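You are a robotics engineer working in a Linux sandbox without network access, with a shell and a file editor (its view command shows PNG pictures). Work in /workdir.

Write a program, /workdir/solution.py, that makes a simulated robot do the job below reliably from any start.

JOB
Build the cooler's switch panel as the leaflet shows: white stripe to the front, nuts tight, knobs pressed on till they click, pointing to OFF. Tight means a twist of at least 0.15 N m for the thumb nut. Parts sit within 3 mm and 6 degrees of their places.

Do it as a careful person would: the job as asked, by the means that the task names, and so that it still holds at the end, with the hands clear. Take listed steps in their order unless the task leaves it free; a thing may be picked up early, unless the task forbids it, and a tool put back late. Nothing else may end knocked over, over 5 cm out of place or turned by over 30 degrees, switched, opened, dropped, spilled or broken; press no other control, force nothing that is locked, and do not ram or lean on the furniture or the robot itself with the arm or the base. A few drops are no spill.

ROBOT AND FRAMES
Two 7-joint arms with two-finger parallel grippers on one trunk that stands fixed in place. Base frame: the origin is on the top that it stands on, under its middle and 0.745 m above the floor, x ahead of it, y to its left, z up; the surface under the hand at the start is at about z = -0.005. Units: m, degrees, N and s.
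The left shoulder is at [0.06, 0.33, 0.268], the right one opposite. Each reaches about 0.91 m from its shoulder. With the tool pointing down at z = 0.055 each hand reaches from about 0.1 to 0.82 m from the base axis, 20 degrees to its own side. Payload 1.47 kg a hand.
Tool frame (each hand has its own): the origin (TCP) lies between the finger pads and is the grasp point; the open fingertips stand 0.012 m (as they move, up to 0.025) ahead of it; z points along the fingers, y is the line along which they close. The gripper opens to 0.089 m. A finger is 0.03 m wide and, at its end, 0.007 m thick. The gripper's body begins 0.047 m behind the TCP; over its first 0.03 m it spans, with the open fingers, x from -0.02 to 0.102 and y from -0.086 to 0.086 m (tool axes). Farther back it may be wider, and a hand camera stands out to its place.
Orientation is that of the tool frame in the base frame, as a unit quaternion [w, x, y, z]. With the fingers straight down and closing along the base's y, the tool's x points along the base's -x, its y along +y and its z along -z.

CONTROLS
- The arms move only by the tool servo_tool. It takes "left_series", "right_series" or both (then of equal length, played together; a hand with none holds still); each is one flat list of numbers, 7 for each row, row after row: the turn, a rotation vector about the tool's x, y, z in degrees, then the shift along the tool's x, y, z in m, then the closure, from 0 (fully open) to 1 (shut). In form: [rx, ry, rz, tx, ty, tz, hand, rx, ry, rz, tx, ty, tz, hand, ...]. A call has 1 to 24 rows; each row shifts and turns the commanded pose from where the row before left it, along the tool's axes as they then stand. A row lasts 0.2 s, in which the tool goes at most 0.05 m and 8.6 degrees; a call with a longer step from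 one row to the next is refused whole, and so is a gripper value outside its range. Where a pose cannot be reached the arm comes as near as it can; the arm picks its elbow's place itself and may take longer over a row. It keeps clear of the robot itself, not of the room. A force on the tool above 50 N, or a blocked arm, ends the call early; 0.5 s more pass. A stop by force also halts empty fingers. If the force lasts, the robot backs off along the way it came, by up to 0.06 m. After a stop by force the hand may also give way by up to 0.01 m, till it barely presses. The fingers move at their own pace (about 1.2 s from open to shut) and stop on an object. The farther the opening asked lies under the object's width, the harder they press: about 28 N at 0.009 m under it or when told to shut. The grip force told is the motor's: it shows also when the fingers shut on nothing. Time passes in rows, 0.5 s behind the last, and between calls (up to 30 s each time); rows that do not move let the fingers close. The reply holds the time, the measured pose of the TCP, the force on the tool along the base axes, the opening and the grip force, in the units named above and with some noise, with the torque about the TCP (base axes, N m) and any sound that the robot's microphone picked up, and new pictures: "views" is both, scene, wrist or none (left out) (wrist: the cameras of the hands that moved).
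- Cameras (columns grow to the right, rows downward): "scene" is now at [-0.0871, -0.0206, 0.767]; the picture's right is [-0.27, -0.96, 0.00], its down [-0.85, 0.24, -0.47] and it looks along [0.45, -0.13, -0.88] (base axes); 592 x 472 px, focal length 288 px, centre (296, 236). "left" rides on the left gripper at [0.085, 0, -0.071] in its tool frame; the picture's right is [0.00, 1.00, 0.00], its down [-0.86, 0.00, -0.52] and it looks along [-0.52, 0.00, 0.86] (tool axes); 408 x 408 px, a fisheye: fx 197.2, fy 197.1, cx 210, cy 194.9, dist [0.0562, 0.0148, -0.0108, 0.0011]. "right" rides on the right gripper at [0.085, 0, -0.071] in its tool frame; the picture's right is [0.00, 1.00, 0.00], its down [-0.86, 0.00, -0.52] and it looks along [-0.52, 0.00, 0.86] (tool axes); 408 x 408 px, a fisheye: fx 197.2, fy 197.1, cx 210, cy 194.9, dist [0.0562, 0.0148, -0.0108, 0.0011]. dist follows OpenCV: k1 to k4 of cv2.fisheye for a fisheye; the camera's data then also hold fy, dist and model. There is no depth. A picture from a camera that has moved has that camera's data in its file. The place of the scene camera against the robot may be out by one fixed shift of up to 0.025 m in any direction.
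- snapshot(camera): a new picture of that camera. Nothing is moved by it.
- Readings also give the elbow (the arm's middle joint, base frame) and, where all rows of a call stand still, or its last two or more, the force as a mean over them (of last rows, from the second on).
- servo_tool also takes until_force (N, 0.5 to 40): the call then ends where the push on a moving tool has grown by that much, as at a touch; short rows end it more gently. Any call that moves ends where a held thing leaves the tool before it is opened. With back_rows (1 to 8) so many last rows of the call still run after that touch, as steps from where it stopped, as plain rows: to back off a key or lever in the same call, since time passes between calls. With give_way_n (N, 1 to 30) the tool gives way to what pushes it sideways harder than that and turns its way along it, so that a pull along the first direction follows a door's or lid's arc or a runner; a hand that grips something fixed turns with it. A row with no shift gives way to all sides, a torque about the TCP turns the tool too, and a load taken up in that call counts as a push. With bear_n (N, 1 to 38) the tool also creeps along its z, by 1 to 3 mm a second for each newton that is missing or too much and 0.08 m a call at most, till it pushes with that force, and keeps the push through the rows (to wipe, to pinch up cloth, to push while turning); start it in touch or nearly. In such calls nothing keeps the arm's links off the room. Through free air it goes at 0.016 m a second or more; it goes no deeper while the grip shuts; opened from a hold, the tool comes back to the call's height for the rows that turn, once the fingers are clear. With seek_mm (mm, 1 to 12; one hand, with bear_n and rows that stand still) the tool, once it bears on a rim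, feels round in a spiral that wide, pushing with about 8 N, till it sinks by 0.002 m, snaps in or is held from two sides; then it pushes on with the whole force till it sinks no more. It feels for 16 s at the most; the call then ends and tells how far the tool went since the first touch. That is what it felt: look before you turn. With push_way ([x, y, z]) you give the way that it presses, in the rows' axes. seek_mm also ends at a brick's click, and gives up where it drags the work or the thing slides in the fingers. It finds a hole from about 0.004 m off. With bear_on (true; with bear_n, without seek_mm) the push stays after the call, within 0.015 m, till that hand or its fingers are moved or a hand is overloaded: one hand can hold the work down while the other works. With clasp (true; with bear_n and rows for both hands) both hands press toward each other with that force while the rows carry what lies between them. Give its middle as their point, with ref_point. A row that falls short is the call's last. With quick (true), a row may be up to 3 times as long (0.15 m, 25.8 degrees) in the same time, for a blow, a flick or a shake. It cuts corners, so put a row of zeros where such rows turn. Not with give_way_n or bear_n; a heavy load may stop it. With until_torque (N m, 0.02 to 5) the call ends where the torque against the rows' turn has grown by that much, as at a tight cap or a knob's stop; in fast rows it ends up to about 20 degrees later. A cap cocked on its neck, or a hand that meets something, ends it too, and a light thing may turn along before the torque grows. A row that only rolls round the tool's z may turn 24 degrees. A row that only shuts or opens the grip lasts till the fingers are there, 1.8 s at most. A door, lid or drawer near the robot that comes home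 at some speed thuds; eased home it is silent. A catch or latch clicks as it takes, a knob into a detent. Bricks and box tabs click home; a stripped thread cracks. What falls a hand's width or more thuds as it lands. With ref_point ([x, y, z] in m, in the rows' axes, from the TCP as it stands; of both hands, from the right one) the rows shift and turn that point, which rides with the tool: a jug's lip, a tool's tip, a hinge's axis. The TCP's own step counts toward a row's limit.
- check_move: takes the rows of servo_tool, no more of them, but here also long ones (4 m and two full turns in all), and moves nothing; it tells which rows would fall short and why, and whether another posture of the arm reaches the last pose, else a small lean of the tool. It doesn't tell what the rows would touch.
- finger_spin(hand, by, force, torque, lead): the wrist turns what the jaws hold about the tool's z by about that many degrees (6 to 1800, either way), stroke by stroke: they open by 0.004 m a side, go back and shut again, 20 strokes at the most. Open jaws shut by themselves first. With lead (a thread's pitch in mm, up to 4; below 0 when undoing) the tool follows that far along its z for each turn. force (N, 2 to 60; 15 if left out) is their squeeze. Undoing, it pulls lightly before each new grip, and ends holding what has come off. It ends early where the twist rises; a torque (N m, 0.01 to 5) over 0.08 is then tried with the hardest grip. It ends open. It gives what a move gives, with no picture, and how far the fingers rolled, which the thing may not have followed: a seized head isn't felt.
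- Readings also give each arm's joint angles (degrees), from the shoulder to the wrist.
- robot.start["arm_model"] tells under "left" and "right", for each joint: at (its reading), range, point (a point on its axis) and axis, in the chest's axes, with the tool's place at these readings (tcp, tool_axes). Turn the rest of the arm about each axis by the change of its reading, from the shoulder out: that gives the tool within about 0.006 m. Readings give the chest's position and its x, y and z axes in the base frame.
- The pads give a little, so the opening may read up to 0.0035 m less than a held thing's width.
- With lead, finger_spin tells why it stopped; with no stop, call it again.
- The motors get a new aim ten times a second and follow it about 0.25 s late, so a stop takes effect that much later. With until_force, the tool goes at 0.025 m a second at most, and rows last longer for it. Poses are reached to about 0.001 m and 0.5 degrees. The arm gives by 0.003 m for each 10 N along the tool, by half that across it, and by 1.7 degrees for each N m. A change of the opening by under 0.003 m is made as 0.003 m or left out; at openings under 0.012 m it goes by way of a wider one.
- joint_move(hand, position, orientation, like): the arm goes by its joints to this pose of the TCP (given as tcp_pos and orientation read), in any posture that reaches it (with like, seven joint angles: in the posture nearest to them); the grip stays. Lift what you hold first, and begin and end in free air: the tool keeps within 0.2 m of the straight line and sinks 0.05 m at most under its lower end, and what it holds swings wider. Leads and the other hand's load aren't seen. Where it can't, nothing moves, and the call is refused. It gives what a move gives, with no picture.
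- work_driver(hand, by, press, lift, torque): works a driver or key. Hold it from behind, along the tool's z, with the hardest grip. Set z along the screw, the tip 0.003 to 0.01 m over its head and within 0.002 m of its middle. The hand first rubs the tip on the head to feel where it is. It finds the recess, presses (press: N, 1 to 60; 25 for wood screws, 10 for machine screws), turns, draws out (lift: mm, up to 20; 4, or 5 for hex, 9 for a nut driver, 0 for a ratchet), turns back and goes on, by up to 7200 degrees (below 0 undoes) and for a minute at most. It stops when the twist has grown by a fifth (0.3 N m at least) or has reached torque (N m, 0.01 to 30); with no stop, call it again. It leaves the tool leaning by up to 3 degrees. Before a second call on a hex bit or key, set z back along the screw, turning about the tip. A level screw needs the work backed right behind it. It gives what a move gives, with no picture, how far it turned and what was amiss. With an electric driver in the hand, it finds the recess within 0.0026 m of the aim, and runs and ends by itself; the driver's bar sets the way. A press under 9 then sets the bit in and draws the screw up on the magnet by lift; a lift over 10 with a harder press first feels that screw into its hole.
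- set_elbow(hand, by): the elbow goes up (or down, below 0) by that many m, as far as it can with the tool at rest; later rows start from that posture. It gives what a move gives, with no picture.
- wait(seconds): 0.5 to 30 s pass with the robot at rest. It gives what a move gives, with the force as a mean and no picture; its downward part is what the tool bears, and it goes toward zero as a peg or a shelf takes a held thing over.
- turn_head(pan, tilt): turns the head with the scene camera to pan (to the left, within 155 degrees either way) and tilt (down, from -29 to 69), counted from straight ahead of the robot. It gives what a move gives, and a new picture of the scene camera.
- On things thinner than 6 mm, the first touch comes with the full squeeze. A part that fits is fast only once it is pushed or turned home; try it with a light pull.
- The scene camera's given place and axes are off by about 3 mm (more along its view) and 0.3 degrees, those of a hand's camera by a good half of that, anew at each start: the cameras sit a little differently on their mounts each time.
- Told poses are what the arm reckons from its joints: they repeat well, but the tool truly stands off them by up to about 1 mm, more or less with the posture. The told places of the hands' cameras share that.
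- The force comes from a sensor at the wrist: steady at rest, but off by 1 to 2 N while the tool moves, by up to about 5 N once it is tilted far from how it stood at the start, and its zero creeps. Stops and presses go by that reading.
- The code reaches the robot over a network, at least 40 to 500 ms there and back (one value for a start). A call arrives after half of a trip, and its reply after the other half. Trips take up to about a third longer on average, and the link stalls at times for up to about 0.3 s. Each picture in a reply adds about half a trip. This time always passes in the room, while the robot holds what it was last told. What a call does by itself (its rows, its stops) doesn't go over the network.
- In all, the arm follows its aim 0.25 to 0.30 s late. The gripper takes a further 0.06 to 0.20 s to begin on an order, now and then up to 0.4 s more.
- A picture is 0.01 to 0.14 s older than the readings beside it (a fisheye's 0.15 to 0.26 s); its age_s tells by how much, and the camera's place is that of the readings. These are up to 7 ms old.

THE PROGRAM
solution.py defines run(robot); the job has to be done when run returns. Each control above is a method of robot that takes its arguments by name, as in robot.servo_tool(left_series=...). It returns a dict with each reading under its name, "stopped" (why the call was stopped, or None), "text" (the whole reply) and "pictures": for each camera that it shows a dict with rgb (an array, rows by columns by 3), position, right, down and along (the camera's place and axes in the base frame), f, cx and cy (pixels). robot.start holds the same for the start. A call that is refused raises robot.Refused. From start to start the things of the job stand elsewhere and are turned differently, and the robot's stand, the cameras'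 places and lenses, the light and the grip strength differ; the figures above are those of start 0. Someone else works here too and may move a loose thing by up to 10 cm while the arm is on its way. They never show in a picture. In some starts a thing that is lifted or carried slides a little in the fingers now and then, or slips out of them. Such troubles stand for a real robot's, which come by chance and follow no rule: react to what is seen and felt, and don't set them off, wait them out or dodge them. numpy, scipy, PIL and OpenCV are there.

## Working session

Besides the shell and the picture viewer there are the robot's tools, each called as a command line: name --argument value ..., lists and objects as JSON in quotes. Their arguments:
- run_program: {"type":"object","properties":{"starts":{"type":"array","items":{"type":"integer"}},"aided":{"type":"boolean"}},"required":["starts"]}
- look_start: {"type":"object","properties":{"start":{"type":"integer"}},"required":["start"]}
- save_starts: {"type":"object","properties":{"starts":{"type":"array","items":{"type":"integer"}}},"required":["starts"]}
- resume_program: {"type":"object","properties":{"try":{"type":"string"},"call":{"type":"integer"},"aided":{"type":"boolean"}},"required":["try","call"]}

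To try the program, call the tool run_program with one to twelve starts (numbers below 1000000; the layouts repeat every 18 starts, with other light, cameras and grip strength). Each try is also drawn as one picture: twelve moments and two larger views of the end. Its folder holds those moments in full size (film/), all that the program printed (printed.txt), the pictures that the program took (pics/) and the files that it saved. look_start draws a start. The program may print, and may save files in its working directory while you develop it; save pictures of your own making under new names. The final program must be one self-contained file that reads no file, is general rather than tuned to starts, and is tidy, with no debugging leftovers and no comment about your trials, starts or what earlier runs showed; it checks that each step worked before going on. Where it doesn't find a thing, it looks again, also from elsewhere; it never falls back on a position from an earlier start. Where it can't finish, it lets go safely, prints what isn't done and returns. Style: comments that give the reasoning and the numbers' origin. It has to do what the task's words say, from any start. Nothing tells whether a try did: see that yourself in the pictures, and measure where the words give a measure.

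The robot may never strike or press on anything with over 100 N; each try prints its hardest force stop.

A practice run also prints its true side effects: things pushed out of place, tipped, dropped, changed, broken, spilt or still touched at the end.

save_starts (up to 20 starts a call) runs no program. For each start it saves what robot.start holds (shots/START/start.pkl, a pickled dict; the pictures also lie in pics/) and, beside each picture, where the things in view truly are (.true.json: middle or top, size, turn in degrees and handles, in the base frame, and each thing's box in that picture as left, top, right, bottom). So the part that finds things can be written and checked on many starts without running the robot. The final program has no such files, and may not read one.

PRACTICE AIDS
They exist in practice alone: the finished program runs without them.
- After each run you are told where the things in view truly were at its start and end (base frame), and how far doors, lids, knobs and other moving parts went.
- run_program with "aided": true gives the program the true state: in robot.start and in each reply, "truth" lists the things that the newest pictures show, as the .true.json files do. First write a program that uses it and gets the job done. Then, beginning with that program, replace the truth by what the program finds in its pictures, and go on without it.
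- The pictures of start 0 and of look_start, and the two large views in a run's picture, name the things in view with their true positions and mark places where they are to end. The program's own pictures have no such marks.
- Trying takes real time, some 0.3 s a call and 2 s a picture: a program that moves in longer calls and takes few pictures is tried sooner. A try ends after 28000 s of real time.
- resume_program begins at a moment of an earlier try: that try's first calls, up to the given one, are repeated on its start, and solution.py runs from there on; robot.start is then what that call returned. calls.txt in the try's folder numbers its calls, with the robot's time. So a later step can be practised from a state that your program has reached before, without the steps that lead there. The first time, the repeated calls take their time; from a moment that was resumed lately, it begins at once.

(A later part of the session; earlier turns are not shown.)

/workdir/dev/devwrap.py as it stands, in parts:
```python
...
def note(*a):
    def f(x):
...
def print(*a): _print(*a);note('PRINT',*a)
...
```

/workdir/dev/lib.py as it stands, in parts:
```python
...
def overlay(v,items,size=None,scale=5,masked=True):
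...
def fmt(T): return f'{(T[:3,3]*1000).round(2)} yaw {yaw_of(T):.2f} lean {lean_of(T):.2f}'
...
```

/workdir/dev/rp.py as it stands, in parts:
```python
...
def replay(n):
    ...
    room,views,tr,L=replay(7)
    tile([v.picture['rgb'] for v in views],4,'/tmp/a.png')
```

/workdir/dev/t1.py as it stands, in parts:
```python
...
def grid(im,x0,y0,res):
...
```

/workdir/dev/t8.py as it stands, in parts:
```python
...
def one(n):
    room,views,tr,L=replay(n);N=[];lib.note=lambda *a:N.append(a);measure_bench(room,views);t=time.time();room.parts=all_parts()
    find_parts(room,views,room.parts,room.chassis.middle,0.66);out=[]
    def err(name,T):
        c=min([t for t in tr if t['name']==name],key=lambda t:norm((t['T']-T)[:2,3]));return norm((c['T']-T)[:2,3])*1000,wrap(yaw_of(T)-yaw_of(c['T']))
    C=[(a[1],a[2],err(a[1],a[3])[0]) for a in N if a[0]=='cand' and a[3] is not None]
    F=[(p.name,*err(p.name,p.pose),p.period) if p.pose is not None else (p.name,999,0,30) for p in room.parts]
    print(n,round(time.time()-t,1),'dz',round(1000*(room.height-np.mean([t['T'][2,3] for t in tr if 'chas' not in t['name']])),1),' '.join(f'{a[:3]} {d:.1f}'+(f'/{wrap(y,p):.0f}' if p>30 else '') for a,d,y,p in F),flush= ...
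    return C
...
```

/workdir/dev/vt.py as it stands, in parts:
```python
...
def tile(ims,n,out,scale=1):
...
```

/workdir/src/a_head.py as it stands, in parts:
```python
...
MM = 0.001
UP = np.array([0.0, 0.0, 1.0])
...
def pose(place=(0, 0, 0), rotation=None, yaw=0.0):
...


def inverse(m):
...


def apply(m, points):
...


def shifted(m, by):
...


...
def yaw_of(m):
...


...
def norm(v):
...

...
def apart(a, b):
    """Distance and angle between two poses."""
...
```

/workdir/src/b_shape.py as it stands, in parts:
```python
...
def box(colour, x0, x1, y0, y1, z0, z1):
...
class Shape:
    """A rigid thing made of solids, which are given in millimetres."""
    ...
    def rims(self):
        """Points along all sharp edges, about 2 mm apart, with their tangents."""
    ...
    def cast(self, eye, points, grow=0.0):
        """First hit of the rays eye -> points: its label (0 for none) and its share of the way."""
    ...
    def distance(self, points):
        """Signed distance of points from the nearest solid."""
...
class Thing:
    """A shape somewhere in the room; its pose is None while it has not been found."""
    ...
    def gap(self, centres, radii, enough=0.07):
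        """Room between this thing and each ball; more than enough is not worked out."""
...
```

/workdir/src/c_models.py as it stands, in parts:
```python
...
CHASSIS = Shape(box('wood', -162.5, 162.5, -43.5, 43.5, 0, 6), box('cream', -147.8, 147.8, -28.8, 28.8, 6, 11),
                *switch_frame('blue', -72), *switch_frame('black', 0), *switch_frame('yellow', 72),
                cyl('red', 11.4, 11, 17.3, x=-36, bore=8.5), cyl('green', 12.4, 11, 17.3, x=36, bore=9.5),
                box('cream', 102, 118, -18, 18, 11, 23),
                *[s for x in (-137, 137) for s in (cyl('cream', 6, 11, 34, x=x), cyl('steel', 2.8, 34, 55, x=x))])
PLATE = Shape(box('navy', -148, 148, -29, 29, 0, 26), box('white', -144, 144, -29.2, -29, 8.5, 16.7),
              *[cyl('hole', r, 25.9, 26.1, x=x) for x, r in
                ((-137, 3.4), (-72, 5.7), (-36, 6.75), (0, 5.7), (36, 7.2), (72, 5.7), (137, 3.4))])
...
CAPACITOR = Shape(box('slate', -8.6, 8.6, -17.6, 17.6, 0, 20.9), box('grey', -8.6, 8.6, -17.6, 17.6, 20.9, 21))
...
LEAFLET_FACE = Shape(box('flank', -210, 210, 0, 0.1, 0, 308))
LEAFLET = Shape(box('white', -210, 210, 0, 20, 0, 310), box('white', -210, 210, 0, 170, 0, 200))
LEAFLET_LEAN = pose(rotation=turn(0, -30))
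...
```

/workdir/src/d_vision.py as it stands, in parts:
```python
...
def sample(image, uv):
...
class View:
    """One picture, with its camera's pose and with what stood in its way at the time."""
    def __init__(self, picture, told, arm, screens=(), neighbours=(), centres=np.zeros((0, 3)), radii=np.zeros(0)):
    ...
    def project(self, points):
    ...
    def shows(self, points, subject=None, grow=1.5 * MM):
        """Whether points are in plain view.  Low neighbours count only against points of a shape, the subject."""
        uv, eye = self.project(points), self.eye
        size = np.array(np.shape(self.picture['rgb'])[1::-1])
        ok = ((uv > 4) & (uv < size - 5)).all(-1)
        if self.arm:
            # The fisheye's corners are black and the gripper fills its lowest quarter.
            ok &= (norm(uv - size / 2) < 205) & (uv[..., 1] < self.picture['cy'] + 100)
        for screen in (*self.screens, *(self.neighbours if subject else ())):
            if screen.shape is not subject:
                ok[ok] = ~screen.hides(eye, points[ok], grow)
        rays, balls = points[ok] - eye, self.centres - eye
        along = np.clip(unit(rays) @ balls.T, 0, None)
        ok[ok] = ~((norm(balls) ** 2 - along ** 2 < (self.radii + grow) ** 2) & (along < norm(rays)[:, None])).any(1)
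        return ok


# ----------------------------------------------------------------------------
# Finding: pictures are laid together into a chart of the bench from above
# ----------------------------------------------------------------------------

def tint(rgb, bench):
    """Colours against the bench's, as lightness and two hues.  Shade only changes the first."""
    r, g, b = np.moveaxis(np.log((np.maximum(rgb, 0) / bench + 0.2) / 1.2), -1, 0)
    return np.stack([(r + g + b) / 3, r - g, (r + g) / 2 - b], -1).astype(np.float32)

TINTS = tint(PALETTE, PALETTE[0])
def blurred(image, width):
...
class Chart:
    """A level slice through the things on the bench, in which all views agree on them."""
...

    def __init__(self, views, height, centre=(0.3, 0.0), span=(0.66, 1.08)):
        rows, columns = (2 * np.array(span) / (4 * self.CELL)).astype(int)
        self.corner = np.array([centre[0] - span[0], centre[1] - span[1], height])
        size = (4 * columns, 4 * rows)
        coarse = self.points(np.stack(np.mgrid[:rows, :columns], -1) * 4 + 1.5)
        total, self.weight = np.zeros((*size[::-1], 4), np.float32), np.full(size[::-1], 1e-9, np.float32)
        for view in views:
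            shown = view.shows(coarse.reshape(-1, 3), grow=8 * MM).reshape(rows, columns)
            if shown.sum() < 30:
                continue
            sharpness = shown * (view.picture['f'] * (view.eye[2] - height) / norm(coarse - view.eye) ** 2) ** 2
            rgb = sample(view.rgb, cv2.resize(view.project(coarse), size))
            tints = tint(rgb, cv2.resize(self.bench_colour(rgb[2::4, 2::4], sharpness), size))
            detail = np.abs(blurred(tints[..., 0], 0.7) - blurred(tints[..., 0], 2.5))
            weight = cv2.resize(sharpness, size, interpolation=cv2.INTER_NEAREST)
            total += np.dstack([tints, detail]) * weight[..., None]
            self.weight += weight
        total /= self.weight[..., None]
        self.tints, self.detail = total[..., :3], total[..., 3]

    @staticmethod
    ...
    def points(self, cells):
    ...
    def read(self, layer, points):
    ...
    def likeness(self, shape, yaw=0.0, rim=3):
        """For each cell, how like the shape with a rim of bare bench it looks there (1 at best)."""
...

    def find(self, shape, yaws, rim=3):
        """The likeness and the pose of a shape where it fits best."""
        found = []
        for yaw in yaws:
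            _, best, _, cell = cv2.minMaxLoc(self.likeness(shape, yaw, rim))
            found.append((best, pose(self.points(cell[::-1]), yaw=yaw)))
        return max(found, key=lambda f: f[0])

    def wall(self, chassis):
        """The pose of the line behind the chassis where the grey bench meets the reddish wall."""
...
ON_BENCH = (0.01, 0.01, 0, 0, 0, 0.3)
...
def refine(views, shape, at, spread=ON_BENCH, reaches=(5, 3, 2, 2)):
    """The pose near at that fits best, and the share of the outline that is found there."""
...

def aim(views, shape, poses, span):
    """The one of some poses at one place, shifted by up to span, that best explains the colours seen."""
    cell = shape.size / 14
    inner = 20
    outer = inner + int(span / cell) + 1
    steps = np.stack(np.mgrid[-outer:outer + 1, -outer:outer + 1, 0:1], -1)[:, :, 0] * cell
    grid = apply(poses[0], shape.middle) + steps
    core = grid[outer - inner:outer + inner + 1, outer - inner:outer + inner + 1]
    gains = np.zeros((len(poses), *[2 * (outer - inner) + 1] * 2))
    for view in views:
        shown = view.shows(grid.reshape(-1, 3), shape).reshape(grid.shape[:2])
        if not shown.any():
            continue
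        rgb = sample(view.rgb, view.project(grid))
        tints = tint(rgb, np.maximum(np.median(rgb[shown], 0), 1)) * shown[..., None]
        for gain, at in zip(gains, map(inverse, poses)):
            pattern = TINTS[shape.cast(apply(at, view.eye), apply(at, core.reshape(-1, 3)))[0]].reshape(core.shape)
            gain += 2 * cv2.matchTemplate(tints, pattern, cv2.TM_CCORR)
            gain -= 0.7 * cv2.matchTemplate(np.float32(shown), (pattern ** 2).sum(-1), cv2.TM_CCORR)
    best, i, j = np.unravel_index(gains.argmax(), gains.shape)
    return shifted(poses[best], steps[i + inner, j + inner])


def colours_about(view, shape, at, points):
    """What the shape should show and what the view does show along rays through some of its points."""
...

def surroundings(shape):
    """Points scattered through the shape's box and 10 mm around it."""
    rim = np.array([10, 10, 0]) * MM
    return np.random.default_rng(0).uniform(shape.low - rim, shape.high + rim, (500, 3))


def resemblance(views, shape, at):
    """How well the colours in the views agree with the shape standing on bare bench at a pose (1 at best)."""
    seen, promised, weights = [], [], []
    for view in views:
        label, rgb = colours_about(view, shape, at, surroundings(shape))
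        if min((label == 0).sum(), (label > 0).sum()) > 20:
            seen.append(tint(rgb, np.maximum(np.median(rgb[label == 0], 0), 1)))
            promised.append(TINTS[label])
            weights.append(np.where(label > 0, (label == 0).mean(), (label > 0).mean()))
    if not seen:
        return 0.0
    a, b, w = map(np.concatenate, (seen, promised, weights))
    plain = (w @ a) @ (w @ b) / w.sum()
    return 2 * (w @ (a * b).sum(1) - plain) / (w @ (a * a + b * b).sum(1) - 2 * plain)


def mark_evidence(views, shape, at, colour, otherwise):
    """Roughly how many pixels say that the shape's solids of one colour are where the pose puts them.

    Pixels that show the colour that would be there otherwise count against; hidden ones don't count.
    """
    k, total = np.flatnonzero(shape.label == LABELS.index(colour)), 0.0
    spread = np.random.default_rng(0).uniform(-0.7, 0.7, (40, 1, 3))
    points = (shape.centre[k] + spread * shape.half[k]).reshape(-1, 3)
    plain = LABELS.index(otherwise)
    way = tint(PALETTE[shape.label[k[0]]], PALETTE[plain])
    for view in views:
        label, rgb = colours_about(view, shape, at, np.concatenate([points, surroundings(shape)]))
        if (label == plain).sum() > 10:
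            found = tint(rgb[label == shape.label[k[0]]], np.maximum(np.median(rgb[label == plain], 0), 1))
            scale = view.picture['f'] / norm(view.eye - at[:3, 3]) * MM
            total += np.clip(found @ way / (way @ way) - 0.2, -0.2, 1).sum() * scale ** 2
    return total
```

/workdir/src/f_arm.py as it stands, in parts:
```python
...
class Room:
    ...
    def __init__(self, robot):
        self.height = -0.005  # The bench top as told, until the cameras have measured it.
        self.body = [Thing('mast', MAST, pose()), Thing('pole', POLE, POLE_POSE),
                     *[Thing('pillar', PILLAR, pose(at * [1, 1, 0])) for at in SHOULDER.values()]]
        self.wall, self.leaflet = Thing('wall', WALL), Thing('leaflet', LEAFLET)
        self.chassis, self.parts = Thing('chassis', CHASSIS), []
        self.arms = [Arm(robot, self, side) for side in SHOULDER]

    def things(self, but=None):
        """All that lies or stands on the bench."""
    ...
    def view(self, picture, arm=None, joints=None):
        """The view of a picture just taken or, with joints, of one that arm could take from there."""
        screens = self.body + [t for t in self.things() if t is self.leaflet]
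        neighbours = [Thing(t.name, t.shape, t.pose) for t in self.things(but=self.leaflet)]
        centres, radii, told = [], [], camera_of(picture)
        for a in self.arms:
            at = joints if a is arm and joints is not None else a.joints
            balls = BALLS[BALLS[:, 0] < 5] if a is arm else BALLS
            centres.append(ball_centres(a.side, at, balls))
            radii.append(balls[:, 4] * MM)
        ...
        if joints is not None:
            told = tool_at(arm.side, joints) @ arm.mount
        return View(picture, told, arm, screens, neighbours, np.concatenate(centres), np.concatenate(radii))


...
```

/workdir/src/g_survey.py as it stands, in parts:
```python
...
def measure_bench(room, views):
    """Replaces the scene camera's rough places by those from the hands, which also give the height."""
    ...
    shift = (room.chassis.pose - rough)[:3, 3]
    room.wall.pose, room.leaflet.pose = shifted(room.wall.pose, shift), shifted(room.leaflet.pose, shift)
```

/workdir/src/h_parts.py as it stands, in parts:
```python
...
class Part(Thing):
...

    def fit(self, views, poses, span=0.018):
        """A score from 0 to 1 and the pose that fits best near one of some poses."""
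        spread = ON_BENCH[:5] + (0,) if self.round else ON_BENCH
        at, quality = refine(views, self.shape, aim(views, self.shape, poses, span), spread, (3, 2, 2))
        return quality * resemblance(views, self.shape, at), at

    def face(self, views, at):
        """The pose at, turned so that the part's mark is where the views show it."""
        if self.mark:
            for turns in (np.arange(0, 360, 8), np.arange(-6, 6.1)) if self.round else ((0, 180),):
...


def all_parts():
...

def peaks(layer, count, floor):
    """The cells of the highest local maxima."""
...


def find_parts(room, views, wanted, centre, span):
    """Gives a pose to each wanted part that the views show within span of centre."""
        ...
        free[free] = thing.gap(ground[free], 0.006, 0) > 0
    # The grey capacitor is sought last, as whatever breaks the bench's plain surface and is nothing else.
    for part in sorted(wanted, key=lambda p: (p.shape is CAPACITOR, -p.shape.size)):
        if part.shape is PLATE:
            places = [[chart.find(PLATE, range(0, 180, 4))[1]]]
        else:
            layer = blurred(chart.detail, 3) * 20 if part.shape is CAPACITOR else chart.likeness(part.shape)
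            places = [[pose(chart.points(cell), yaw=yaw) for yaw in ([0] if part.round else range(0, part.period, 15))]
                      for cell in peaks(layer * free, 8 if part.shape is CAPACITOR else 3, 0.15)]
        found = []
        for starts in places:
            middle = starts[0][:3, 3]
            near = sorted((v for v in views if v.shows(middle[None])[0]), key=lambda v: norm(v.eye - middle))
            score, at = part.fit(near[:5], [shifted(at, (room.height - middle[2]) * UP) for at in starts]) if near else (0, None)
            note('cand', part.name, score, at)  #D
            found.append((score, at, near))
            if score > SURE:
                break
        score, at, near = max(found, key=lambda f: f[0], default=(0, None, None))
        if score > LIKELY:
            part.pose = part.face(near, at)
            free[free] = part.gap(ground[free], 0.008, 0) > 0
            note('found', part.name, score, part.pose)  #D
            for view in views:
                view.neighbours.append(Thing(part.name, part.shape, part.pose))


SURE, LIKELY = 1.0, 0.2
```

```bash
cd /workdir && python - <<'EOF'
p='src/f_arm.py';s=open(p).read()
s=s.replace("""        neighbours = [Thing(t.name, t.shape, t.pose) for t in self.things(but=self.leaflet)]
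""","")
s=s.replace("View(picture, told, arm, screens, neighbours, np","View(picture, told, arm, screens, [self.chassis, *self.parts], np")
s=s.replace("self.chassis, self.parts = Thing('chassis', CHASSIS), []","self.chassis, self.parts = Thing('chassis', CHASSIS), all_parts()")
open(p,'w').write(s)
p='src/d_vision.py';s=open(p).read()
s=s.replace("            if screen.shape is not subject:","            if screen.pose is not None and screen.shape is not subject:")
s=s.replace("def __init__(self, views, height, centre=(0.3, 0.0), span=(0.66, 1.08)):","def __init__(self, views, height, centre=(0.3, 0.0), span=(0.66, 1.08), subject=None):")
s=s.replace("view.shows(coarse.reshape(-1, 3), grow=8 * MM)","view.shows(coarse.reshape(-1, 3), subject, 8 * MM)")
s=s.replace("""            detail = np.abs(blurred(tints[..., 0], 0.7) - blurred(tints[..., 0], 2.5))
            weight = cv2.resize(sharpness, size, interpolation=cv2.INTER_NEAREST)
""","""            weight = cv2.resize(sharpness, size, interpolation=cv2.INTER_NEAREST)
            light = tints[..., 0] * (weight > 0)
            detail = np.minimum(np.abs(blurred(light, 0.7) - blurred(light, 2.5)), 0.1)
""")
open(p,'w').write(s)
p='src/h_parts.py';s=open(p).read()
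s=s.replace("""            for view in views:
                view.neighbours.append(Thing(part.name, part.shape, part.pose))
""","")
s=s.replace("""            layer = blurred(chart.detail, 3) * 20 if part.shape is CAPACITOR else chart.likeness(part.shape)
""","""            if part.shape is CAPACITOR:
                detail = Chart(views, room.height + 0.016, centre, (span, span), part.shape).detail
                layer = 20 * (blurred(detail, 4) - blurred(detail, 10))
            else:
                layer = chart.likeness(part.shape)
""")
open(p,'w').write(s)
EOF
cd dev; sed -i 's/;room.parts=all_parts()//' t8.py; sed -i "s/,flush=True)/,'caprank',[i for i,c in enumerate([c for c in C if c[0]=='capacitor']) if c[2]<5],flush=True)/" t8.py; python t8.py | cut -c1-250 | sed 's/thu .*caprank/caprank/'
```

```text
0 14.8 dz -1.5 yel 0.8/-1 bla 0.6/-1 blu 0.9/1 fus 0.0 pil 0.4 cap 9.5/-79 fac 0.5/0 caprank []
2 14.8 dz -1.1 yel 0.7/-96 bla 0.6/0 blu 0.7/-1 fus 0.8 pil 0.5 cap 0.4/-0 fac 0.3/-0 caprank [4]
3 14.5 dz -1.6 yel 0.7/-3 bla 0.5/-1 blu 0.7/-0 fus 0.8 pil 0.4 cap 179.9/-60 fac 0.4/-0 caprank []
1 14.5 dz -1.2 yel 1.8/-3 bla 1.0/0 blu 1.0/1 fus 0.6 pil 0.3 cap 999.0 fac 999.0 caprank []
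7 14.0 dz -1.6 yel 0.5/-8 bla 2.5/89 blu 0.4/0 fus 0.3 pil 0.9 cap 999.0 fac 0.9/-0 caprank []
5 14.7 dz -1.0 yel 0.9/4 bla 1.1/0 blu 0.1/1 fus 0.4 pil 0.9 cap 999.0 fac 0.7/0 caprank []
6 13.2 dz -1.0 yel 1.4/1 bla 1.7/-1 blu 1.8/-1 fus 2.3 pil 1.2 cap 999.0 fac 1.1/0 caprank []
8 14.3 dz -1.2 yel 0.8/0 bla 1.3/2 blu 1.5/-1 fus 0.9 pil 0.9 cap 999.0 fac 999.0 caprank []
11 13.1 dz -2.9 yel 0.6/1 bla 0.7/0 blu 0.9/-1 fus 0.5 pil 1.0 cap 0.6/1 fac 0.4/0 caprank [2]
9 14.9 dz -1.5 yel 0.7/0 bla 0.5/-0 blu 0.7/-0 fus 0.5 pil 0.5 cap 0.6/0 fac 1.1/0 caprank [2]
10 12.9 dz -2.4 yel 0.4/1 bla 0.4/-1 blu 0.7/1 fus 1.4 pil 1.6 cap 0.3/-1 fac 0.9/0 caprank [4]
13 14.2 dz -1.3 yel 0.6/0 bla 1.0/-1 blu 0.2/0 fus 0.3 pil 0.6 cap 999.0 fac 999.0 caprank []
16 11.3 dz -1.0 yel 0.6/1 bla 0.7/-0 blu 1.0/-1 fus 1.1 pil 0.6 cap 999.0 fac 0.3/-0 caprank []
14 13.3 dz -1.8 yel 1.1/-102 bla 1.0/1 blu 0.6/3 fus 0.8 pil 0.8 cap 1.3/1 fac 0.3/-0 caprank [6]
17 14.2 dz -1.2 yel 1.3/-1 bla 0.6/-1 blu 1.2/0 fus 0.5 pil 0.3 cap 999.0 fac 1.0/1 caprank []
15 13.4 dz -1.4 yel 0.3/1 bla 0.3/0 blu 0.3/0 fus 0.4 pil 0.6 cap 999.0 fac 0.2/-0 caprank []
face plate true [0.17 0.18 0.22 0.52 0.62] false [0.   0.   0.02]
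yellow switch true [0.32 0.39 0.42 0.63 0.74] false [0.07 0.07 0.08]
black switch true [0.45 0.47 0.55 0.74 0.8 ] false [0.18 0.24 0.27]
blue switch true [0.37 0.38 0.4  0.56 0.6 ] false [0.05 0.08 0.09]
pointer knob true [0.39 0.39 0.39 0.56 0.59] false [0.17 0.17 0.25]
fuse holder true [0.46 0.56 0.58 0.67 0.73] false [0.16 0.16 0.24]
pilot lamp true [0.45 0.48 0.59 0.71 0.73] false [0.22 0.23 0.27]
thumb nut true [0.38 0.38 0.45 0.73 0.85] false [0.08 0.12 0.12]
capacitor true [0.33 0.56 0.59 0.59 0.64] false [0.22 0.26 0.58]
```

```bash
cd /workdir/dev && cat > t10.py <<'EOF'
from rp import *
ims=[];pk=lib.peaks
def spy(layer,count,floor):
    c=pk(layer,count,floor)
    if count==8:
        im=np.dstack([np.clip(layer*300+30*(layer!=0),0,255).astype(np.uint8)]*3)
        for p in c: cv2.circle(im,(int(p[1]),int(p[0])),7,(255,0,0))
        ims.append(im[::-1,::-1])
    return c
lib.peaks=spy
for n in (0,1,5,13):
    room,views,tr,L=replay(n);measure_bench(room,views);find_parts(room,views,room.parts,room.chassis.middle,0.66)
T=[t for t in tr if t['name']=='face plate'][0]['T'];T[2,3]=room.height
m=T[:3,3]+0.016*UP;near=sorted((v for v in views if v.shows(m[None])[0]),key=lambda v:norm(v.eye-m))[:4]
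at,q=refine(near,PLATE,T);print(q,[round(resemblance([v],PLATE,at),2) for v in near])
ims+=[overlay(v,[(PLATE,at)],size=(220,220),scale=2) for v in near]
tile(ims,4,'/tmp/a.png')
EOF
python t10.py
```

```text
0.8434250813384241 [np.float64(0.14), np.float64(0.66), np.float64(0.69), np.float64(-0.03)]
```

View /tmp/a.png

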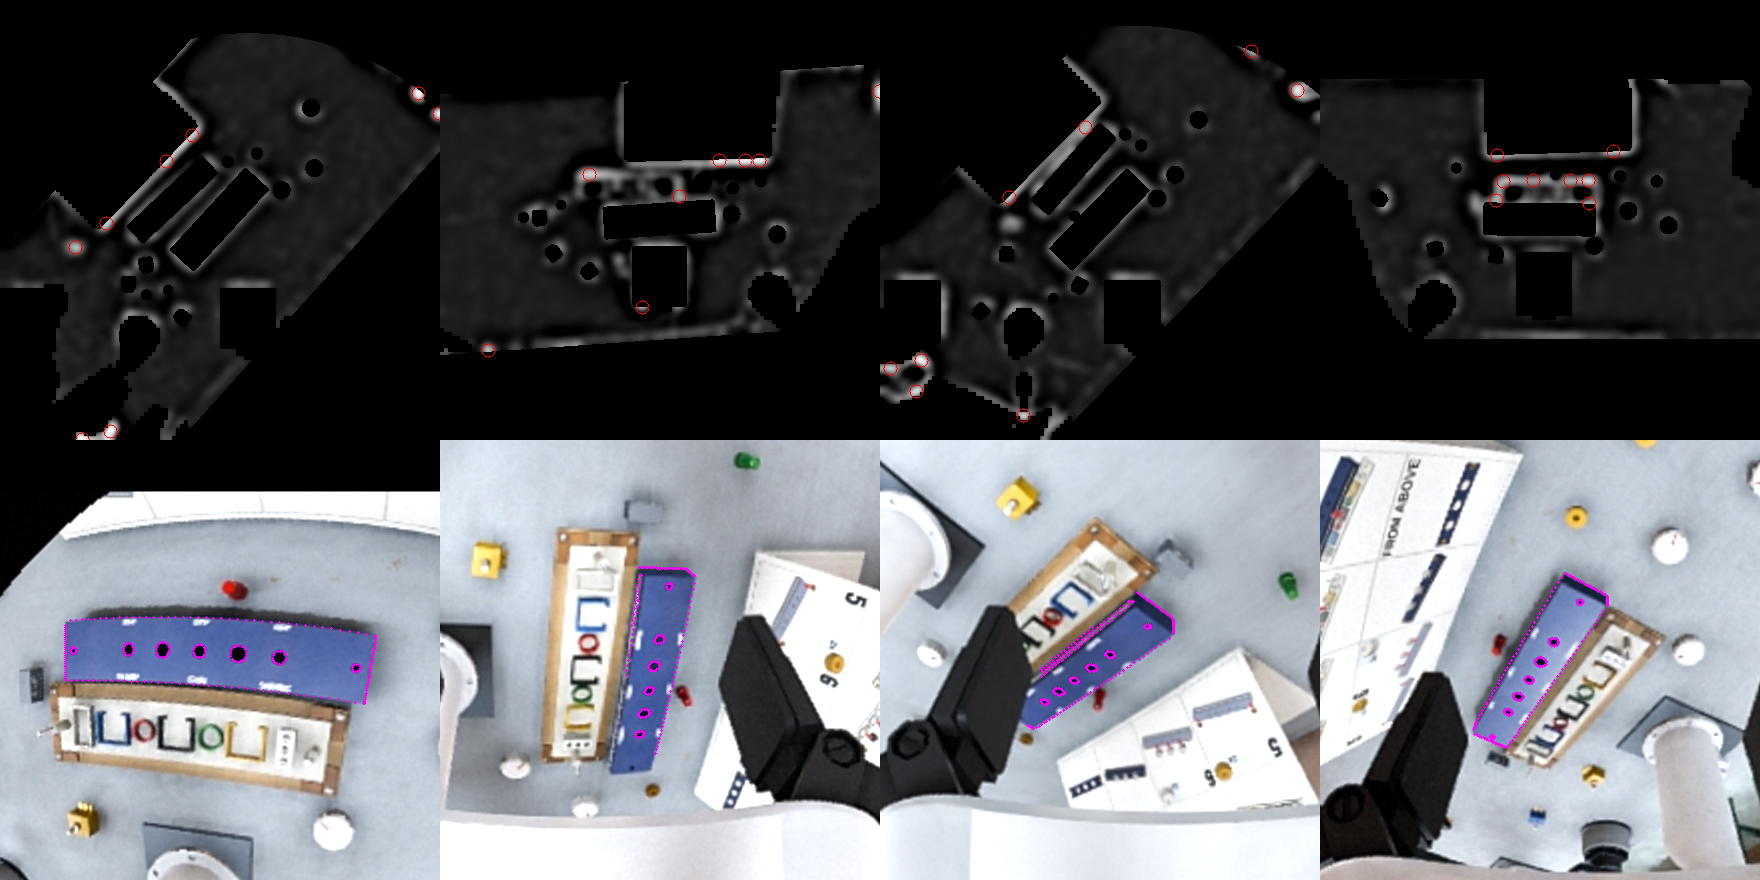

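```bash
cd /workdir && python - <<'EOF'
p='src/d_vision.py';s=open(p).read()
a=s.index("def surroundings");b=s.index("def mark_evidence")
s=s[:a]+'''def surroundings(shape):
    """Points scattered through the shape's box and 12 mm around it."""
    rim = np.array([12, 12, 0]) * MM
    return np.random.default_rng(0).uniform(shape.low - rim, shape.high + rim, (500, 3))


def resemblance(views, shape, at):
    """How well the colours in the views agree with the shape standing on bare bench at a pose (1 at best)."""
    seen, promised, weights = [], [], []
    for view in views:
        label, rgb = colours_about(view, shape, at, surroundings(shape))
        bare = label == 0
        if min(bare.sum(), (~bare).sum()) > 20:
            tints = tint(rgb, view.bench_colour(apply(at, shape.middle), shape))
            # Close by a thing the bench may lie in its shade.
            tints[bare, 0] *= np.where(tints[bare, 0] < 0, 0.5, 1)
            seen.append(tints)
            promised.append(TINTS[label])
            weights.append(np.where(bare, 1 - bare.mean(), bare.mean()))
    if not seen:
        return 0.0
    a, b, w = map(np.concatenate, (seen, promised, weights))
    plain = (w @ a) @ (w @ b) / w.sum()
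    return 2 * (w @ (a * b).sum(1) - plain) / (w @ (a * a + b * b).sum(1) - 2 * plain)


'''+s[b:]
s=s.replace("""        rgb = sample(view.rgb, view.project(grid))
        tints = tint(rgb, np.maximum(np.median(rgb[shown], 0), 1)) * shown[..., None]
""","""        tints = tint(sample(view.rgb, view.project(grid)), view.bench_colour(grid[outer, outer], shape)) * shown[..., None]
""")
s=s.replace("""        return ok


# ---""","""        return ok

    def bench_colour(self, point, subject):
        \"\"\"The usual colour within 0.1 m of a point.\"\"\"
        around = point + np.mgrid[-0.1:0.1:14j, -0.1:0.1:14j, 0:1].reshape(3, -1).T
        shown = self.shows(around, subject)
        rgb = sample(self.rgb, self.project(around)[None])[0]
        return np.maximum(np.median(rgb[shown] if shown.any() else rgb, 0), 1)


# ---""",1)
open(p,'w').write(s)
p='src/g_survey.py';s=open(p).read()
s=s.replace("""    room.wall.pose, room.leaflet.pose = shifted(room.wall.pose, shift), shifted(room.leaflet.pose, shift)
""","""    room.wall.pose = shifted(room.wall.pose, shift)
    leaflet, room.leaflet.pose = shifted(room.leaflet.pose, shift), None
    room.leaflet.pose = refine(views, LEAFLET_FACE, leaflet, reaches=(8, 5, 3, 2))[0]
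    note('leaflet', room.leaflet.pose, apart(leaflet, room.leaflet.pose))  #D
""")
open(p,'w').write(s)
p='src/c_models.py';s=open(p).read()
s=s.replace("LEAFLET = Shape(box('white', -210, 210, 0, 20, 0, 310), box('white', -210, 210, 0, 170, 0, 200))","LEAFLET = Shape(box('white', -213, 213, -3, 20, -5, 312), box('white', -213, 213, 0, 170, 0, 200))")
open(p,'w').write(s)
p='src/h_parts.py';s=open(p).read()
s=s.replace("""                detail = Chart(views, room.height + 0.016, centre, (span, span), part.shape).detail
                layer = 20 * (blurred(detail, 4) - blurred(detail, 10))
""","""                low = Chart(views, room.height + 0.006, centre, (span, span), part.shape)
                dark = np.clip(-low.tints[..., 0], 0, 0.3)
                layer = 10 * (blurred(dark, 4) - blurred(dark, 10)) * np.minimum(low.weight / 400 ** 2, 1)
""")
open(p,'w').write(s)
EOF
cd dev;  python t8.py | cut -c1-250 | sed 's/thu .*caprank/caprank/'
```

```text
2 14.6 dz -1.1 yel 0.7/-96 bla 0.6/0 blu 0.7/-1 fus 0.8 pil 0.5 cap 0.4/-0 fac 0.3/-0 caprank [0]
0 14.9 dz -1.5 yel 0.8/-1 bla 0.6/-1 blu 0.9/1 fus 0.0 pil 0.4 cap 9.6/-80 fac 0.5/0 caprank []
3 13.6 dz -1.6 yel 0.7/-3 bla 0.5/-1 blu 0.7/-0 fus 0.8 pil 0.4 cap 0.7/0 fac 0.4/-0 caprank [0]
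1 16.0 dz -1.2 yel 1.8/-3 bla 1.0/0 blu 1.0/1 fus 0.6 pil 0.3 cap 0.5/0 fac 999.0 caprank [0]
5 14.2 dz -1.0 yel 0.9/4 bla 1.1/0 blu 0.1/1 fus 0.4 pil 0.9 cap 280.0/-38 fac 0.7/0 caprank [0]
7 13.5 dz -1.6 yel 0.5/-8 bla 2.5/89 blu 0.4/0 fus 0.3 pil 0.9 cap 999.0 fac 0.9/-0 caprank []
6 13.4 dz -1.0 yel 1.4/1 bla 1.7/-1 blu 1.8/-1 fus 2.3 pil 1.2 cap 1.7/-1 fac 1.1/0 caprank [0]
8 16.1 dz -1.2 yel 0.8/0 bla 1.3/2 blu 1.5/-1 fus 0.9 pil 0.9 cap 0.8/-0 fac 2.5/-2 caprank [0]
9 14.7 dz -1.5 yel 0.7/0 bla 0.5/-0 blu 0.7/-0 fus 0.5 pil 0.5 cap 0.6/1 fac 1.1/0 caprank [0]
11 13.3 dz -2.9 yel 0.6/1 bla 0.7/0 blu 0.9/-1 fus 0.5 pil 1.0 cap 0.6/1 fac 0.4/0 caprank [0]
10 12.7 dz -2.4 yel 0.4/1 bla 0.4/-1 blu 0.7/1 fus 1.4 pil 1.6 cap 562.5/49 fac 0.9/0 caprank [0]
13 12.4 dz -1.3 yel 0.6/0 bla 1.0/-1 blu 0.2/0 fus 0.3 pil 0.6 cap 0.7/0 fac 0.7/0 caprank [0]
14 14.9 dz -1.8 yel 1.1/-102 bla 1.0/1 blu 0.6/3 fus 0.8 pil 0.8 cap 1.3/1 fac 0.3/-0 caprank [0]
16 13.9 dz -1.0 yel 0.6/1 bla 0.7/-0 blu 1.0/-1 fus 1.1 pil 0.6 cap 0.3/1 fac 0.3/-0 caprank [0]
15 15.0 dz -1.4 yel 0.3/1 bla 0.3/0 blu 0.3/0 fus 0.4 pil 0.6 cap 0.4/1 fac 0.2/-0 caprank [0]
17 15.9 dz -1.2 yel 1.3/-1 bla 0.6/-1 blu 1.2/0 fus 0.5 pil 0.3 cap 2.1/-0 fac 1.0/1 caprank [0]
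face plate true [0.28 0.32 0.43 0.61 0.7 ] false [0.   0.   0.03]
yellow switch true [0.33 0.39 0.43 0.64 0.76] false [0.07 0.07 0.09]
black switch true [0.48 0.48 0.61 0.77 0.82] false [0.3  0.31 0.31]
blue switch true [0.38 0.41 0.42 0.58 0.62] false [0.1 0.1 0.1]
pointer knob true [0.34 0.34 0.34 0.57 0.62] false [0.06 0.34 0.34]
fuse holder true [0.49 0.59 0.61 0.7  0.75] false [0.18 0.21 0.27]
pilot lamp true [0.47 0.48 0.59 0.71 0.72] false [0.24 0.25 0.29]
thumb nut true [0.42 0.42 0.46 0.73 0.84] false [0.1  0.13 0.13]
capacitor true [0.27 0.35 0.36 0.6  0.61] false [0.34 0.39 0.4 ]
```

```bash
cd /workdir && python - <<'EOF'
p='src/d_vision.py';s=open(p).read()
a=s.index("def aim(");b=s.index("def mark_evidence")
s=s[:a]+'''def sketch(view, shape, at, points):
    """What rays through some points would meet of a shape on the bare bench: labels, places, tints."""
    eye, back = view.eye, inverse(at)
    label, share = shape.cast(apply(back, eye), apply(back, points))
    bare = label == 0
    floor = apply(at, shape.rims()[0])[:, 2].min() + MM
    share[bare] = (eye[2] - floor) / np.maximum(eye[2] - points[bare, 2], MM)
    ends, tints = eye + (points - eye) * share[:, None], TINTS[label]
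    # A thing shades the bench around its foot.
    tints[bare, 0] = -0.25 * np.exp(-shape.distance(apply(back, ends[bare])) / 0.012)
    return label, ends, tints


def aim(views, shape, poses, span):
    """Shifts each of some poses at one place to where it explains the colours best: gains, poses."""
    cell, inner = shape.size / 12, 18
    outer = inner + int(span / cell) + 1
    steps = np.stack(np.mgrid[-outer:outer + 1, -outer:outer + 1, 0:1], -1)[:, :, 0] * cell
    grid = apply(poses[0], shape.middle) + steps
    core = grid[outer - inner:outer + inner + 1, outer - inner:outer + inner + 1]
    gains = np.zeros((len(poses), *[2 * (outer - inner) + 1] * 2))
    for view in views:
        shown = view.shows(grid.reshape(-1, 3), shape).reshape(grid.shape[:2])
        tints = tint(sample(view.rgb, view.project(grid)), view.bench_colour(grid[outer, outer], shape)) * shown[..., None]
        for gain, at in zip(gains, poses):
            pattern = sketch(view, shape, at, core.reshape(-1, 3))[2].reshape(core.shape)
            gain += 2 * cv2.matchTemplate(tints, pattern, cv2.TM_CCORR)
            # Gloss and blur leave the colours at about 0.7 of their strength.
            gain -= 0.7 * cv2.matchTemplate(np.float32(shown), (pattern ** 2).sum(-1), cv2.TM_CCORR)
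    shifts = steps[inner:-inner, inner:-inner].reshape(-1, 3)
    return gains.max((1, 2)), [shifted(at, shifts[gain.argmax()]) for gain, at in zip(gains, poses)]


def colours_about(view, shape, at, points):
    """Labels, promised tints and seen colours along the rays through some points of a shape's frame."""
    label, ends, tints = sketch(view, shape, at, apply(at, points))
    shown = view.shows(ends, shape)
    return label[shown], tints[shown], sample(view.rgb, view.project(ends)[None])[0][shown]


def surroundings(shape):
    """Points scattered through the shape's box and 12 mm around it."""
    rim = np.array([12, 12, 0]) * MM
    return np.random.default_rng(0).uniform(shape.low - rim, shape.high + rim, (500, 3))


def resemblance(views, shape, at):
    """How well the colours in the views agree with the shape standing on bare bench at a pose (1 at best)."""
    samples = []
    for view in views:
        label, promised, rgb = colours_about(view, shape, at, surroundings(shape))
        bare = label == 0
        if min(bare.sum(), (~bare).sum()) > 20:
            seen = tint(rgb, view.bench_colour(apply(at, shape.middle), shape))
            samples.append((seen, promised, np.where(bare, 1 - bare.mean(), bare.mean())))
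    if not samples:
        return 0.0
    a, b, w = map(np.concatenate, zip(*samples))
    plain = (w @ a) @ (w @ b) / w.sum()
    return 2 * (w @ (a * b).sum(1) - plain) / (w @ (a * a + b * b).sum(1) - 2 * plain)


'''+s[b:]
s=s.replace("        label, rgb = colours_about(view, shape, at, np.conc","        label, _, rgb = colours_about(view, shape, at, np.conc")
s=s.replace(", span=(0.66, 1.08), subject=None):",", span=(0.66, 1.08)):").replace("view.shows(coarse.reshape(-1, 3), subject, 8 * MM)","view.shows(coarse.reshape(-1, 3), grow=8 * MM)")
s=s.replace("""            light = tints[..., 0] * (weight > 0)
            detail = np.minimum(np.abs(blurred(light, 0.7) - blurred(light, 2.5)), 0.1)
            total += np.dstack([tints, detail]) * weight[..., None]
""","""            total += tints * weight[..., None]
""").replace("""        total /= self.weight[..., None]
        self.tints, self.detail = total[..., :3], total[..., 3]
""","""        self.tints = total / self.weight[..., None]
""").replace("np.zeros((*size[::-1], 4), np.float32)","np.zeros((*size[::-1], 3), np.float32)")
s=s.replace("def find(self, shape, yaws, rim=3):","def find(self, shape, yaws, where=True):").replace("cv2.minMaxLoc(self.likeness(shape, yaw, rim))","cv2.minMaxLoc(self.likeness(shape, yaw) * where)")
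open(p,'w').write(s)
p='src/h_parts.py';s=open(p).read()
a=s.index("    def fit(self");b=s.index("    def face(")
s=s[:a]+'''    def fit(self, views, poses, span=0.018):
        """A score from 0 to 1 and the pose that fits best near one of some poses, which go once round."""
        gains, poses = aim(views, self.shape, poses, span)
        crests = [i for i in np.argsort(-gains) if gains[i] >= max(gains[i - 1], np.roll(gains, -1)[i])]
        fits = [refine(views, self.shape, poses[i], ON_BENCH[:5] + (0,) if self.round else ON_BENCH, (3, 2, 2))
                for i in crests[:4]]
        return max(((quality * resemblance(views, self.shape, at), at) for at, quality in fits), key=lambda f: f[0])

'''+s[b:]
a=s.index("    # The grey capacitor is sought last");b=s.index("SURE, LIKELY")
s=s[:a]+'''    for part in sorted(wanted, key=lambda p: (p.shape is CAPACITOR, -p.shape.size)):
        if part.shape is PLATE:
            likeness, at = chart.find(PLATE, range(0, 180, 4), free)
            hints = [(likeness, at[:3, 3], yaw_of(at) + np.arange(-2, 3))]
        else:
            layer = dark_spots(views, room.height, centre, span) if part.shape is CAPACITOR else chart.likeness(part.shape)
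            hints = [(layer[tuple(cell)], chart.points(cell), [0] if part.round else range(0, part.period, 15))
                     for cell in peaks(layer, free)[:6 if part.shape is CAPACITOR else 3]]
        found = []
        for likeness, place, yaws in hints:
            near = sorted((v for v in views if v.shows(place[None])[0]), key=lambda v: norm(v.eye - place))
            score, at = part.fit(near[:5] or views[-1:], [pose([*place[:2], room.height], yaw=yaw) for yaw in yaws])
            note('cand', part.name, score, at, likeness)  #D
            if score > LIKELY:
                found.append((score * likeness, at, near))
            if score > SURE:
                break
        if found:
            score, at, near = max(found, key=lambda f: f[0])
            part.pose = part.face(near, at)
            free[free] = part.gap(ground[free], 0.008, 0) > 0
            note('found', part.name, score, part.pose)  #D


'''+s[b:]
a=s.index("def peaks");b=s.index("def find_parts")
s=s[:a]+'''def peaks(layer, where):
    """The cells of a layer's local maxima, the highest first."""
    cells = np.argwhere((layer == cv2.dilate(layer, np.ones((5, 5)))) & (layer > 0.15) & where)
    return cells[np.argsort(-layer[tuple(cells.T)])]


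def dark_spots(views, height, centre, span):
    """The capacitor's top is as grey as the bench: it shows by its dark, colourless sides alone."""
    chart = Chart(views, height + 0.006, centre, (span, span))
    dark = np.clip(-chart.tints[..., 0], 0, 0.3) * (norm(chart.tints[..., 1:]) < 0.1)
    return 10 * (blurred(dark, 4) - blurred(dark, 10)) * np.minimum(chart.weight / 400 ** 2, 1)


'''+s[b:]
open(p,'w').write(s)
EOF
cd dev;  python t8.py | cut -c1-250 | sed 's/thu .*caprank/caprank/'
```

```text
0 13.7 dz -1.5 yel 0.8/-1 bla 0.6/-1 blu 0.9/1 fus 0.0 pil 0.3 cap 0.2/-2 fac 0.5/0 caprank [0]
2 14.1 dz -1.1 yel 0.6/1 bla 0.6/0 blu 0.7/-1 fus 0.8 pil 0.6 cap 0.4/-0 fac 0.4/-0 caprank [0]
3 13.1 dz -1.6 yel 0.7/-3 bla 0.4/-0 blu 0.7/-0 fus 0.8 pil 0.5 cap 0.7/0 fac 0.4/-0 caprank [0]
1 14.1 dz -1.2 yel 1.7/-4 bla 1.1/0 blu 1.0/1 fus 0.6 pil 0.2 cap 0.7/5 fac 999.0 caprank [1]
5 13.6 dz -1.0 yel 0.9/4 bla 1.1/0 blu 0.1/1 fus 0.5 pil 0.9 cap 1.7/-2 fac 0.7/0 caprank [0]
7 13.8 dz -1.6 yel 0.5/-8 bla 0.2/-3 blu 0.4/0 fus 0.3 pil 0.8 cap 0.8/2 fac 0.9/-0 caprank [0]
6 12.0 dz -1.0 yel 1.5/-2 bla 1.7/-1 blu 1.8/-1 fus 2.3 pil 1.2 cap 1.7/-1 fac 1.1/0 caprank [0]
8 14.5 dz -1.2 yel 0.8/0 bla 1.3/2 blu 1.5/-1 fus 0.9 pil 0.9 cap 0.8/-0 fac 1.0/0 caprank [0]
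9 12.7 dz -1.5 yel 0.6/0 bla 0.5/-0 blu 0.7/-0 fus 0.5 pil 0.4 cap 0.6/0 fac 1.1/0 caprank [0]
11 13.2 dz -2.9 yel 0.6/1 bla 0.7/0 blu 1.0/-0 fus 0.5 pil 1.0 cap 0.6/1 fac 0.4/0 caprank [0]
10 11.4 dz -2.4 yel 0.4/1 bla 0.4/-1 blu 0.7/1 fus 1.4 pil 1.6 cap 0.3/-1 fac 0.9/0 caprank [0]
13 12.5 dz -1.3 yel 0.6/0 bla 1.0/-1 blu 0.2/-0 fus 0.3 pil 0.6 cap 0.7/0 fac 0.8/0 caprank [0]
14 13.8 dz -1.8 yel 1.2/-2 bla 0.9/1 blu 0.6/3 fus 0.8 pil 0.7 cap 1.3/1 fac 0.3/-0 caprank [0]
16 11.2 dz -1.0 yel 0.6/1 bla 0.7/-0 blu 1.0/-1 fus 1.0 pil 0.6 cap 0.4/1 fac 0.3/-0 caprank [0]
15 12.9 dz -1.4 yel 0.3/1 bla 0.3/0 blu 0.3/0 fus 0.4 pil 0.6 cap 0.4/2 fac 0.2/-0 caprank [0]
17 13.2 dz -1.2 yel 1.3/-1 bla 0.6/-1 blu 1.2/0 fus 0.5 pil 0.3 cap 2.0/-1 fac 1.1/1 caprank [0]
face plate true [0.28 0.31 0.35 0.52 0.65] false [0.   0.   0.03]
yellow switch true [0.38 0.41 0.46 0.64 0.76] false [0.08 0.08 0.09]
black switch true [0.47 0.54 0.58 0.75 0.8 ] false [0.18 0.25 0.28]
blue switch true [0.38 0.4  0.41 0.59 0.61] false [0.06 0.08 0.08]
pointer knob true [0.39 0.39 0.39 0.64 0.7 ] false [0.06 0.47 0.47]
fuse holder true [0.46 0.57 0.58 0.67 0.73] false [0.08 0.11 0.23]
pilot lamp true [0.45 0.46 0.58 0.69 0.71] false [0.23 0.23 0.27]
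thumb nut true [0.44 0.44 0.45 0.72 0.83] false [0.1 0.1 0.1]
capacitor true [0.21 0.25 0.32 0.54 0.56] false [0.18 0.19 0.21]
```

```bash
cd /workdir/dev && cat > t10.py <<'EOF'
from rp import *
room,views,tr,L=replay(1);measure_bench(room,views);lib.note=lambda *a:print([fmt(x) if isinstance(x,np.ndarray) else x for x in a])
T=[t for t in tr if t['name']=='face plate'][0]['T'];T[2,3]=room.height;print(fmt(T))
c=Chart(views,room.height+0.016,room.chassis.middle,(.66,.66));l,at=c.find(PLATE,range(0,180,4));print(l,fmt(at))
find_parts(room,views,[room.parts[6]],room.chassis.middle,0.66)
m=T[:3,3]+0.016*UP;near=sorted((v for v in views if v.shows(m[None])[0]),key=lambda v:norm(v.eye-m))[:5]
for F in (T,T@pose(yaw=180)):
    at,q=refine(near,PLATE,F);print(q,[round(resemblance([v],PLATE,at),2) for v in near])
g,P=aim(near,PLATE,[F],0.018);print(fmt(P[0]))
EOF
python t10.py; python t8.py | grep -oE "^[0-9]+ |poi [0-9.]+/[-0-9]+" | tr '\n' ' '
```

```text
[324.   423.    -2.16] yaw -89.00 lean 0.00
0.2878251373767853 [323.33 384.76  13.84] yaw 96.00 lean 0.00
['cand', 'face plate', np.float64(0.02875576164044522), '[335.91 409.13  -2.16] yaw 93.51 lean 0.00', 0.2878251373767853]
0.8067453277364176 [np.float64(0.53), np.float64(0.28), np.float64(0.28), np.float64(0.53), np.float64(0.63)]
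0.6890887091832041 [np.float64(0.53), np.float64(0.12), np.float64(0.27), np.float64(0.46), np.float64(0.51)]
[324.   423.    -2.16] yaw 91.00 lean 0.00
2  poi 0.7/-3 poi 1.3/-2 poi 1.1/-3 0  poi 0.8/-2 poi 0.2/2 poi 0.3/0 3  poi 1.2/-4 poi 0.7/-0 poi 0.6/0 1  poi 1.3/-4 poi 0.9/0 poi 1.0/-1 5  poi 0.8/-2 poi 0.7/-1 poi 0.7/-0 7  poi 0.9/-2 poi 1.7/-4 poi 1.1/1 6  poi 0.5/0 poi 0.7/-1 poi 0.5/-2 8  poi 0.3/-2 poi 0.2/-0 poi 0.7/2 9  poi 0.3/-3 poi 0.2/-4 poi 0.9/-1 11  poi 1.2/-4 poi 0.9/0 poi 0.9/-2 10  poi 0.4/-2 poi 0.8/-1 poi 0.2/-2 13  poi 0.7/-1 poi 1.6/-0 poi 1.5/1 16  poi 0.6/-2 poi 0.7/-4 poi 0.5/1 14  poi 0.8/-4 poi 0.6/-0 poi 0.9/-1 15  poi 1.4/-2 poi 0.9/-1 poi 1.1/-3 17  poi 0.4/0 poi 1.2/3 poi 1.0/-1 
```

```bash
cd /workdir/dev && cat >> t10.py <<'EOF'
def show(c): return np.clip(128+100*np.dstack([c.tints[...,0]+c.tints[...,1]/2+c.tints[...,2]/3,c.tints[...,0]-c.tints[...,1]/2+c.tints[...,2]/3,c.tints[...,0]-c.tints[...,2]*2/3]),0,255).astype(np.uint8)[::-1,::-1]
l=c.likeness(PLATE,91);print(l.max())
tile([show(c),np.dstack([np.clip(l*500,0,255).astype(np.uint8)]*3)[::-1,::-1]]+[overlay(v,[(PLATE,T)],size=(220,220),scale=2) for v in near[1:3]],4,'/tmp/a.png')
EOF
python t10.py | tail -1
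```

```text
0.2587655
```

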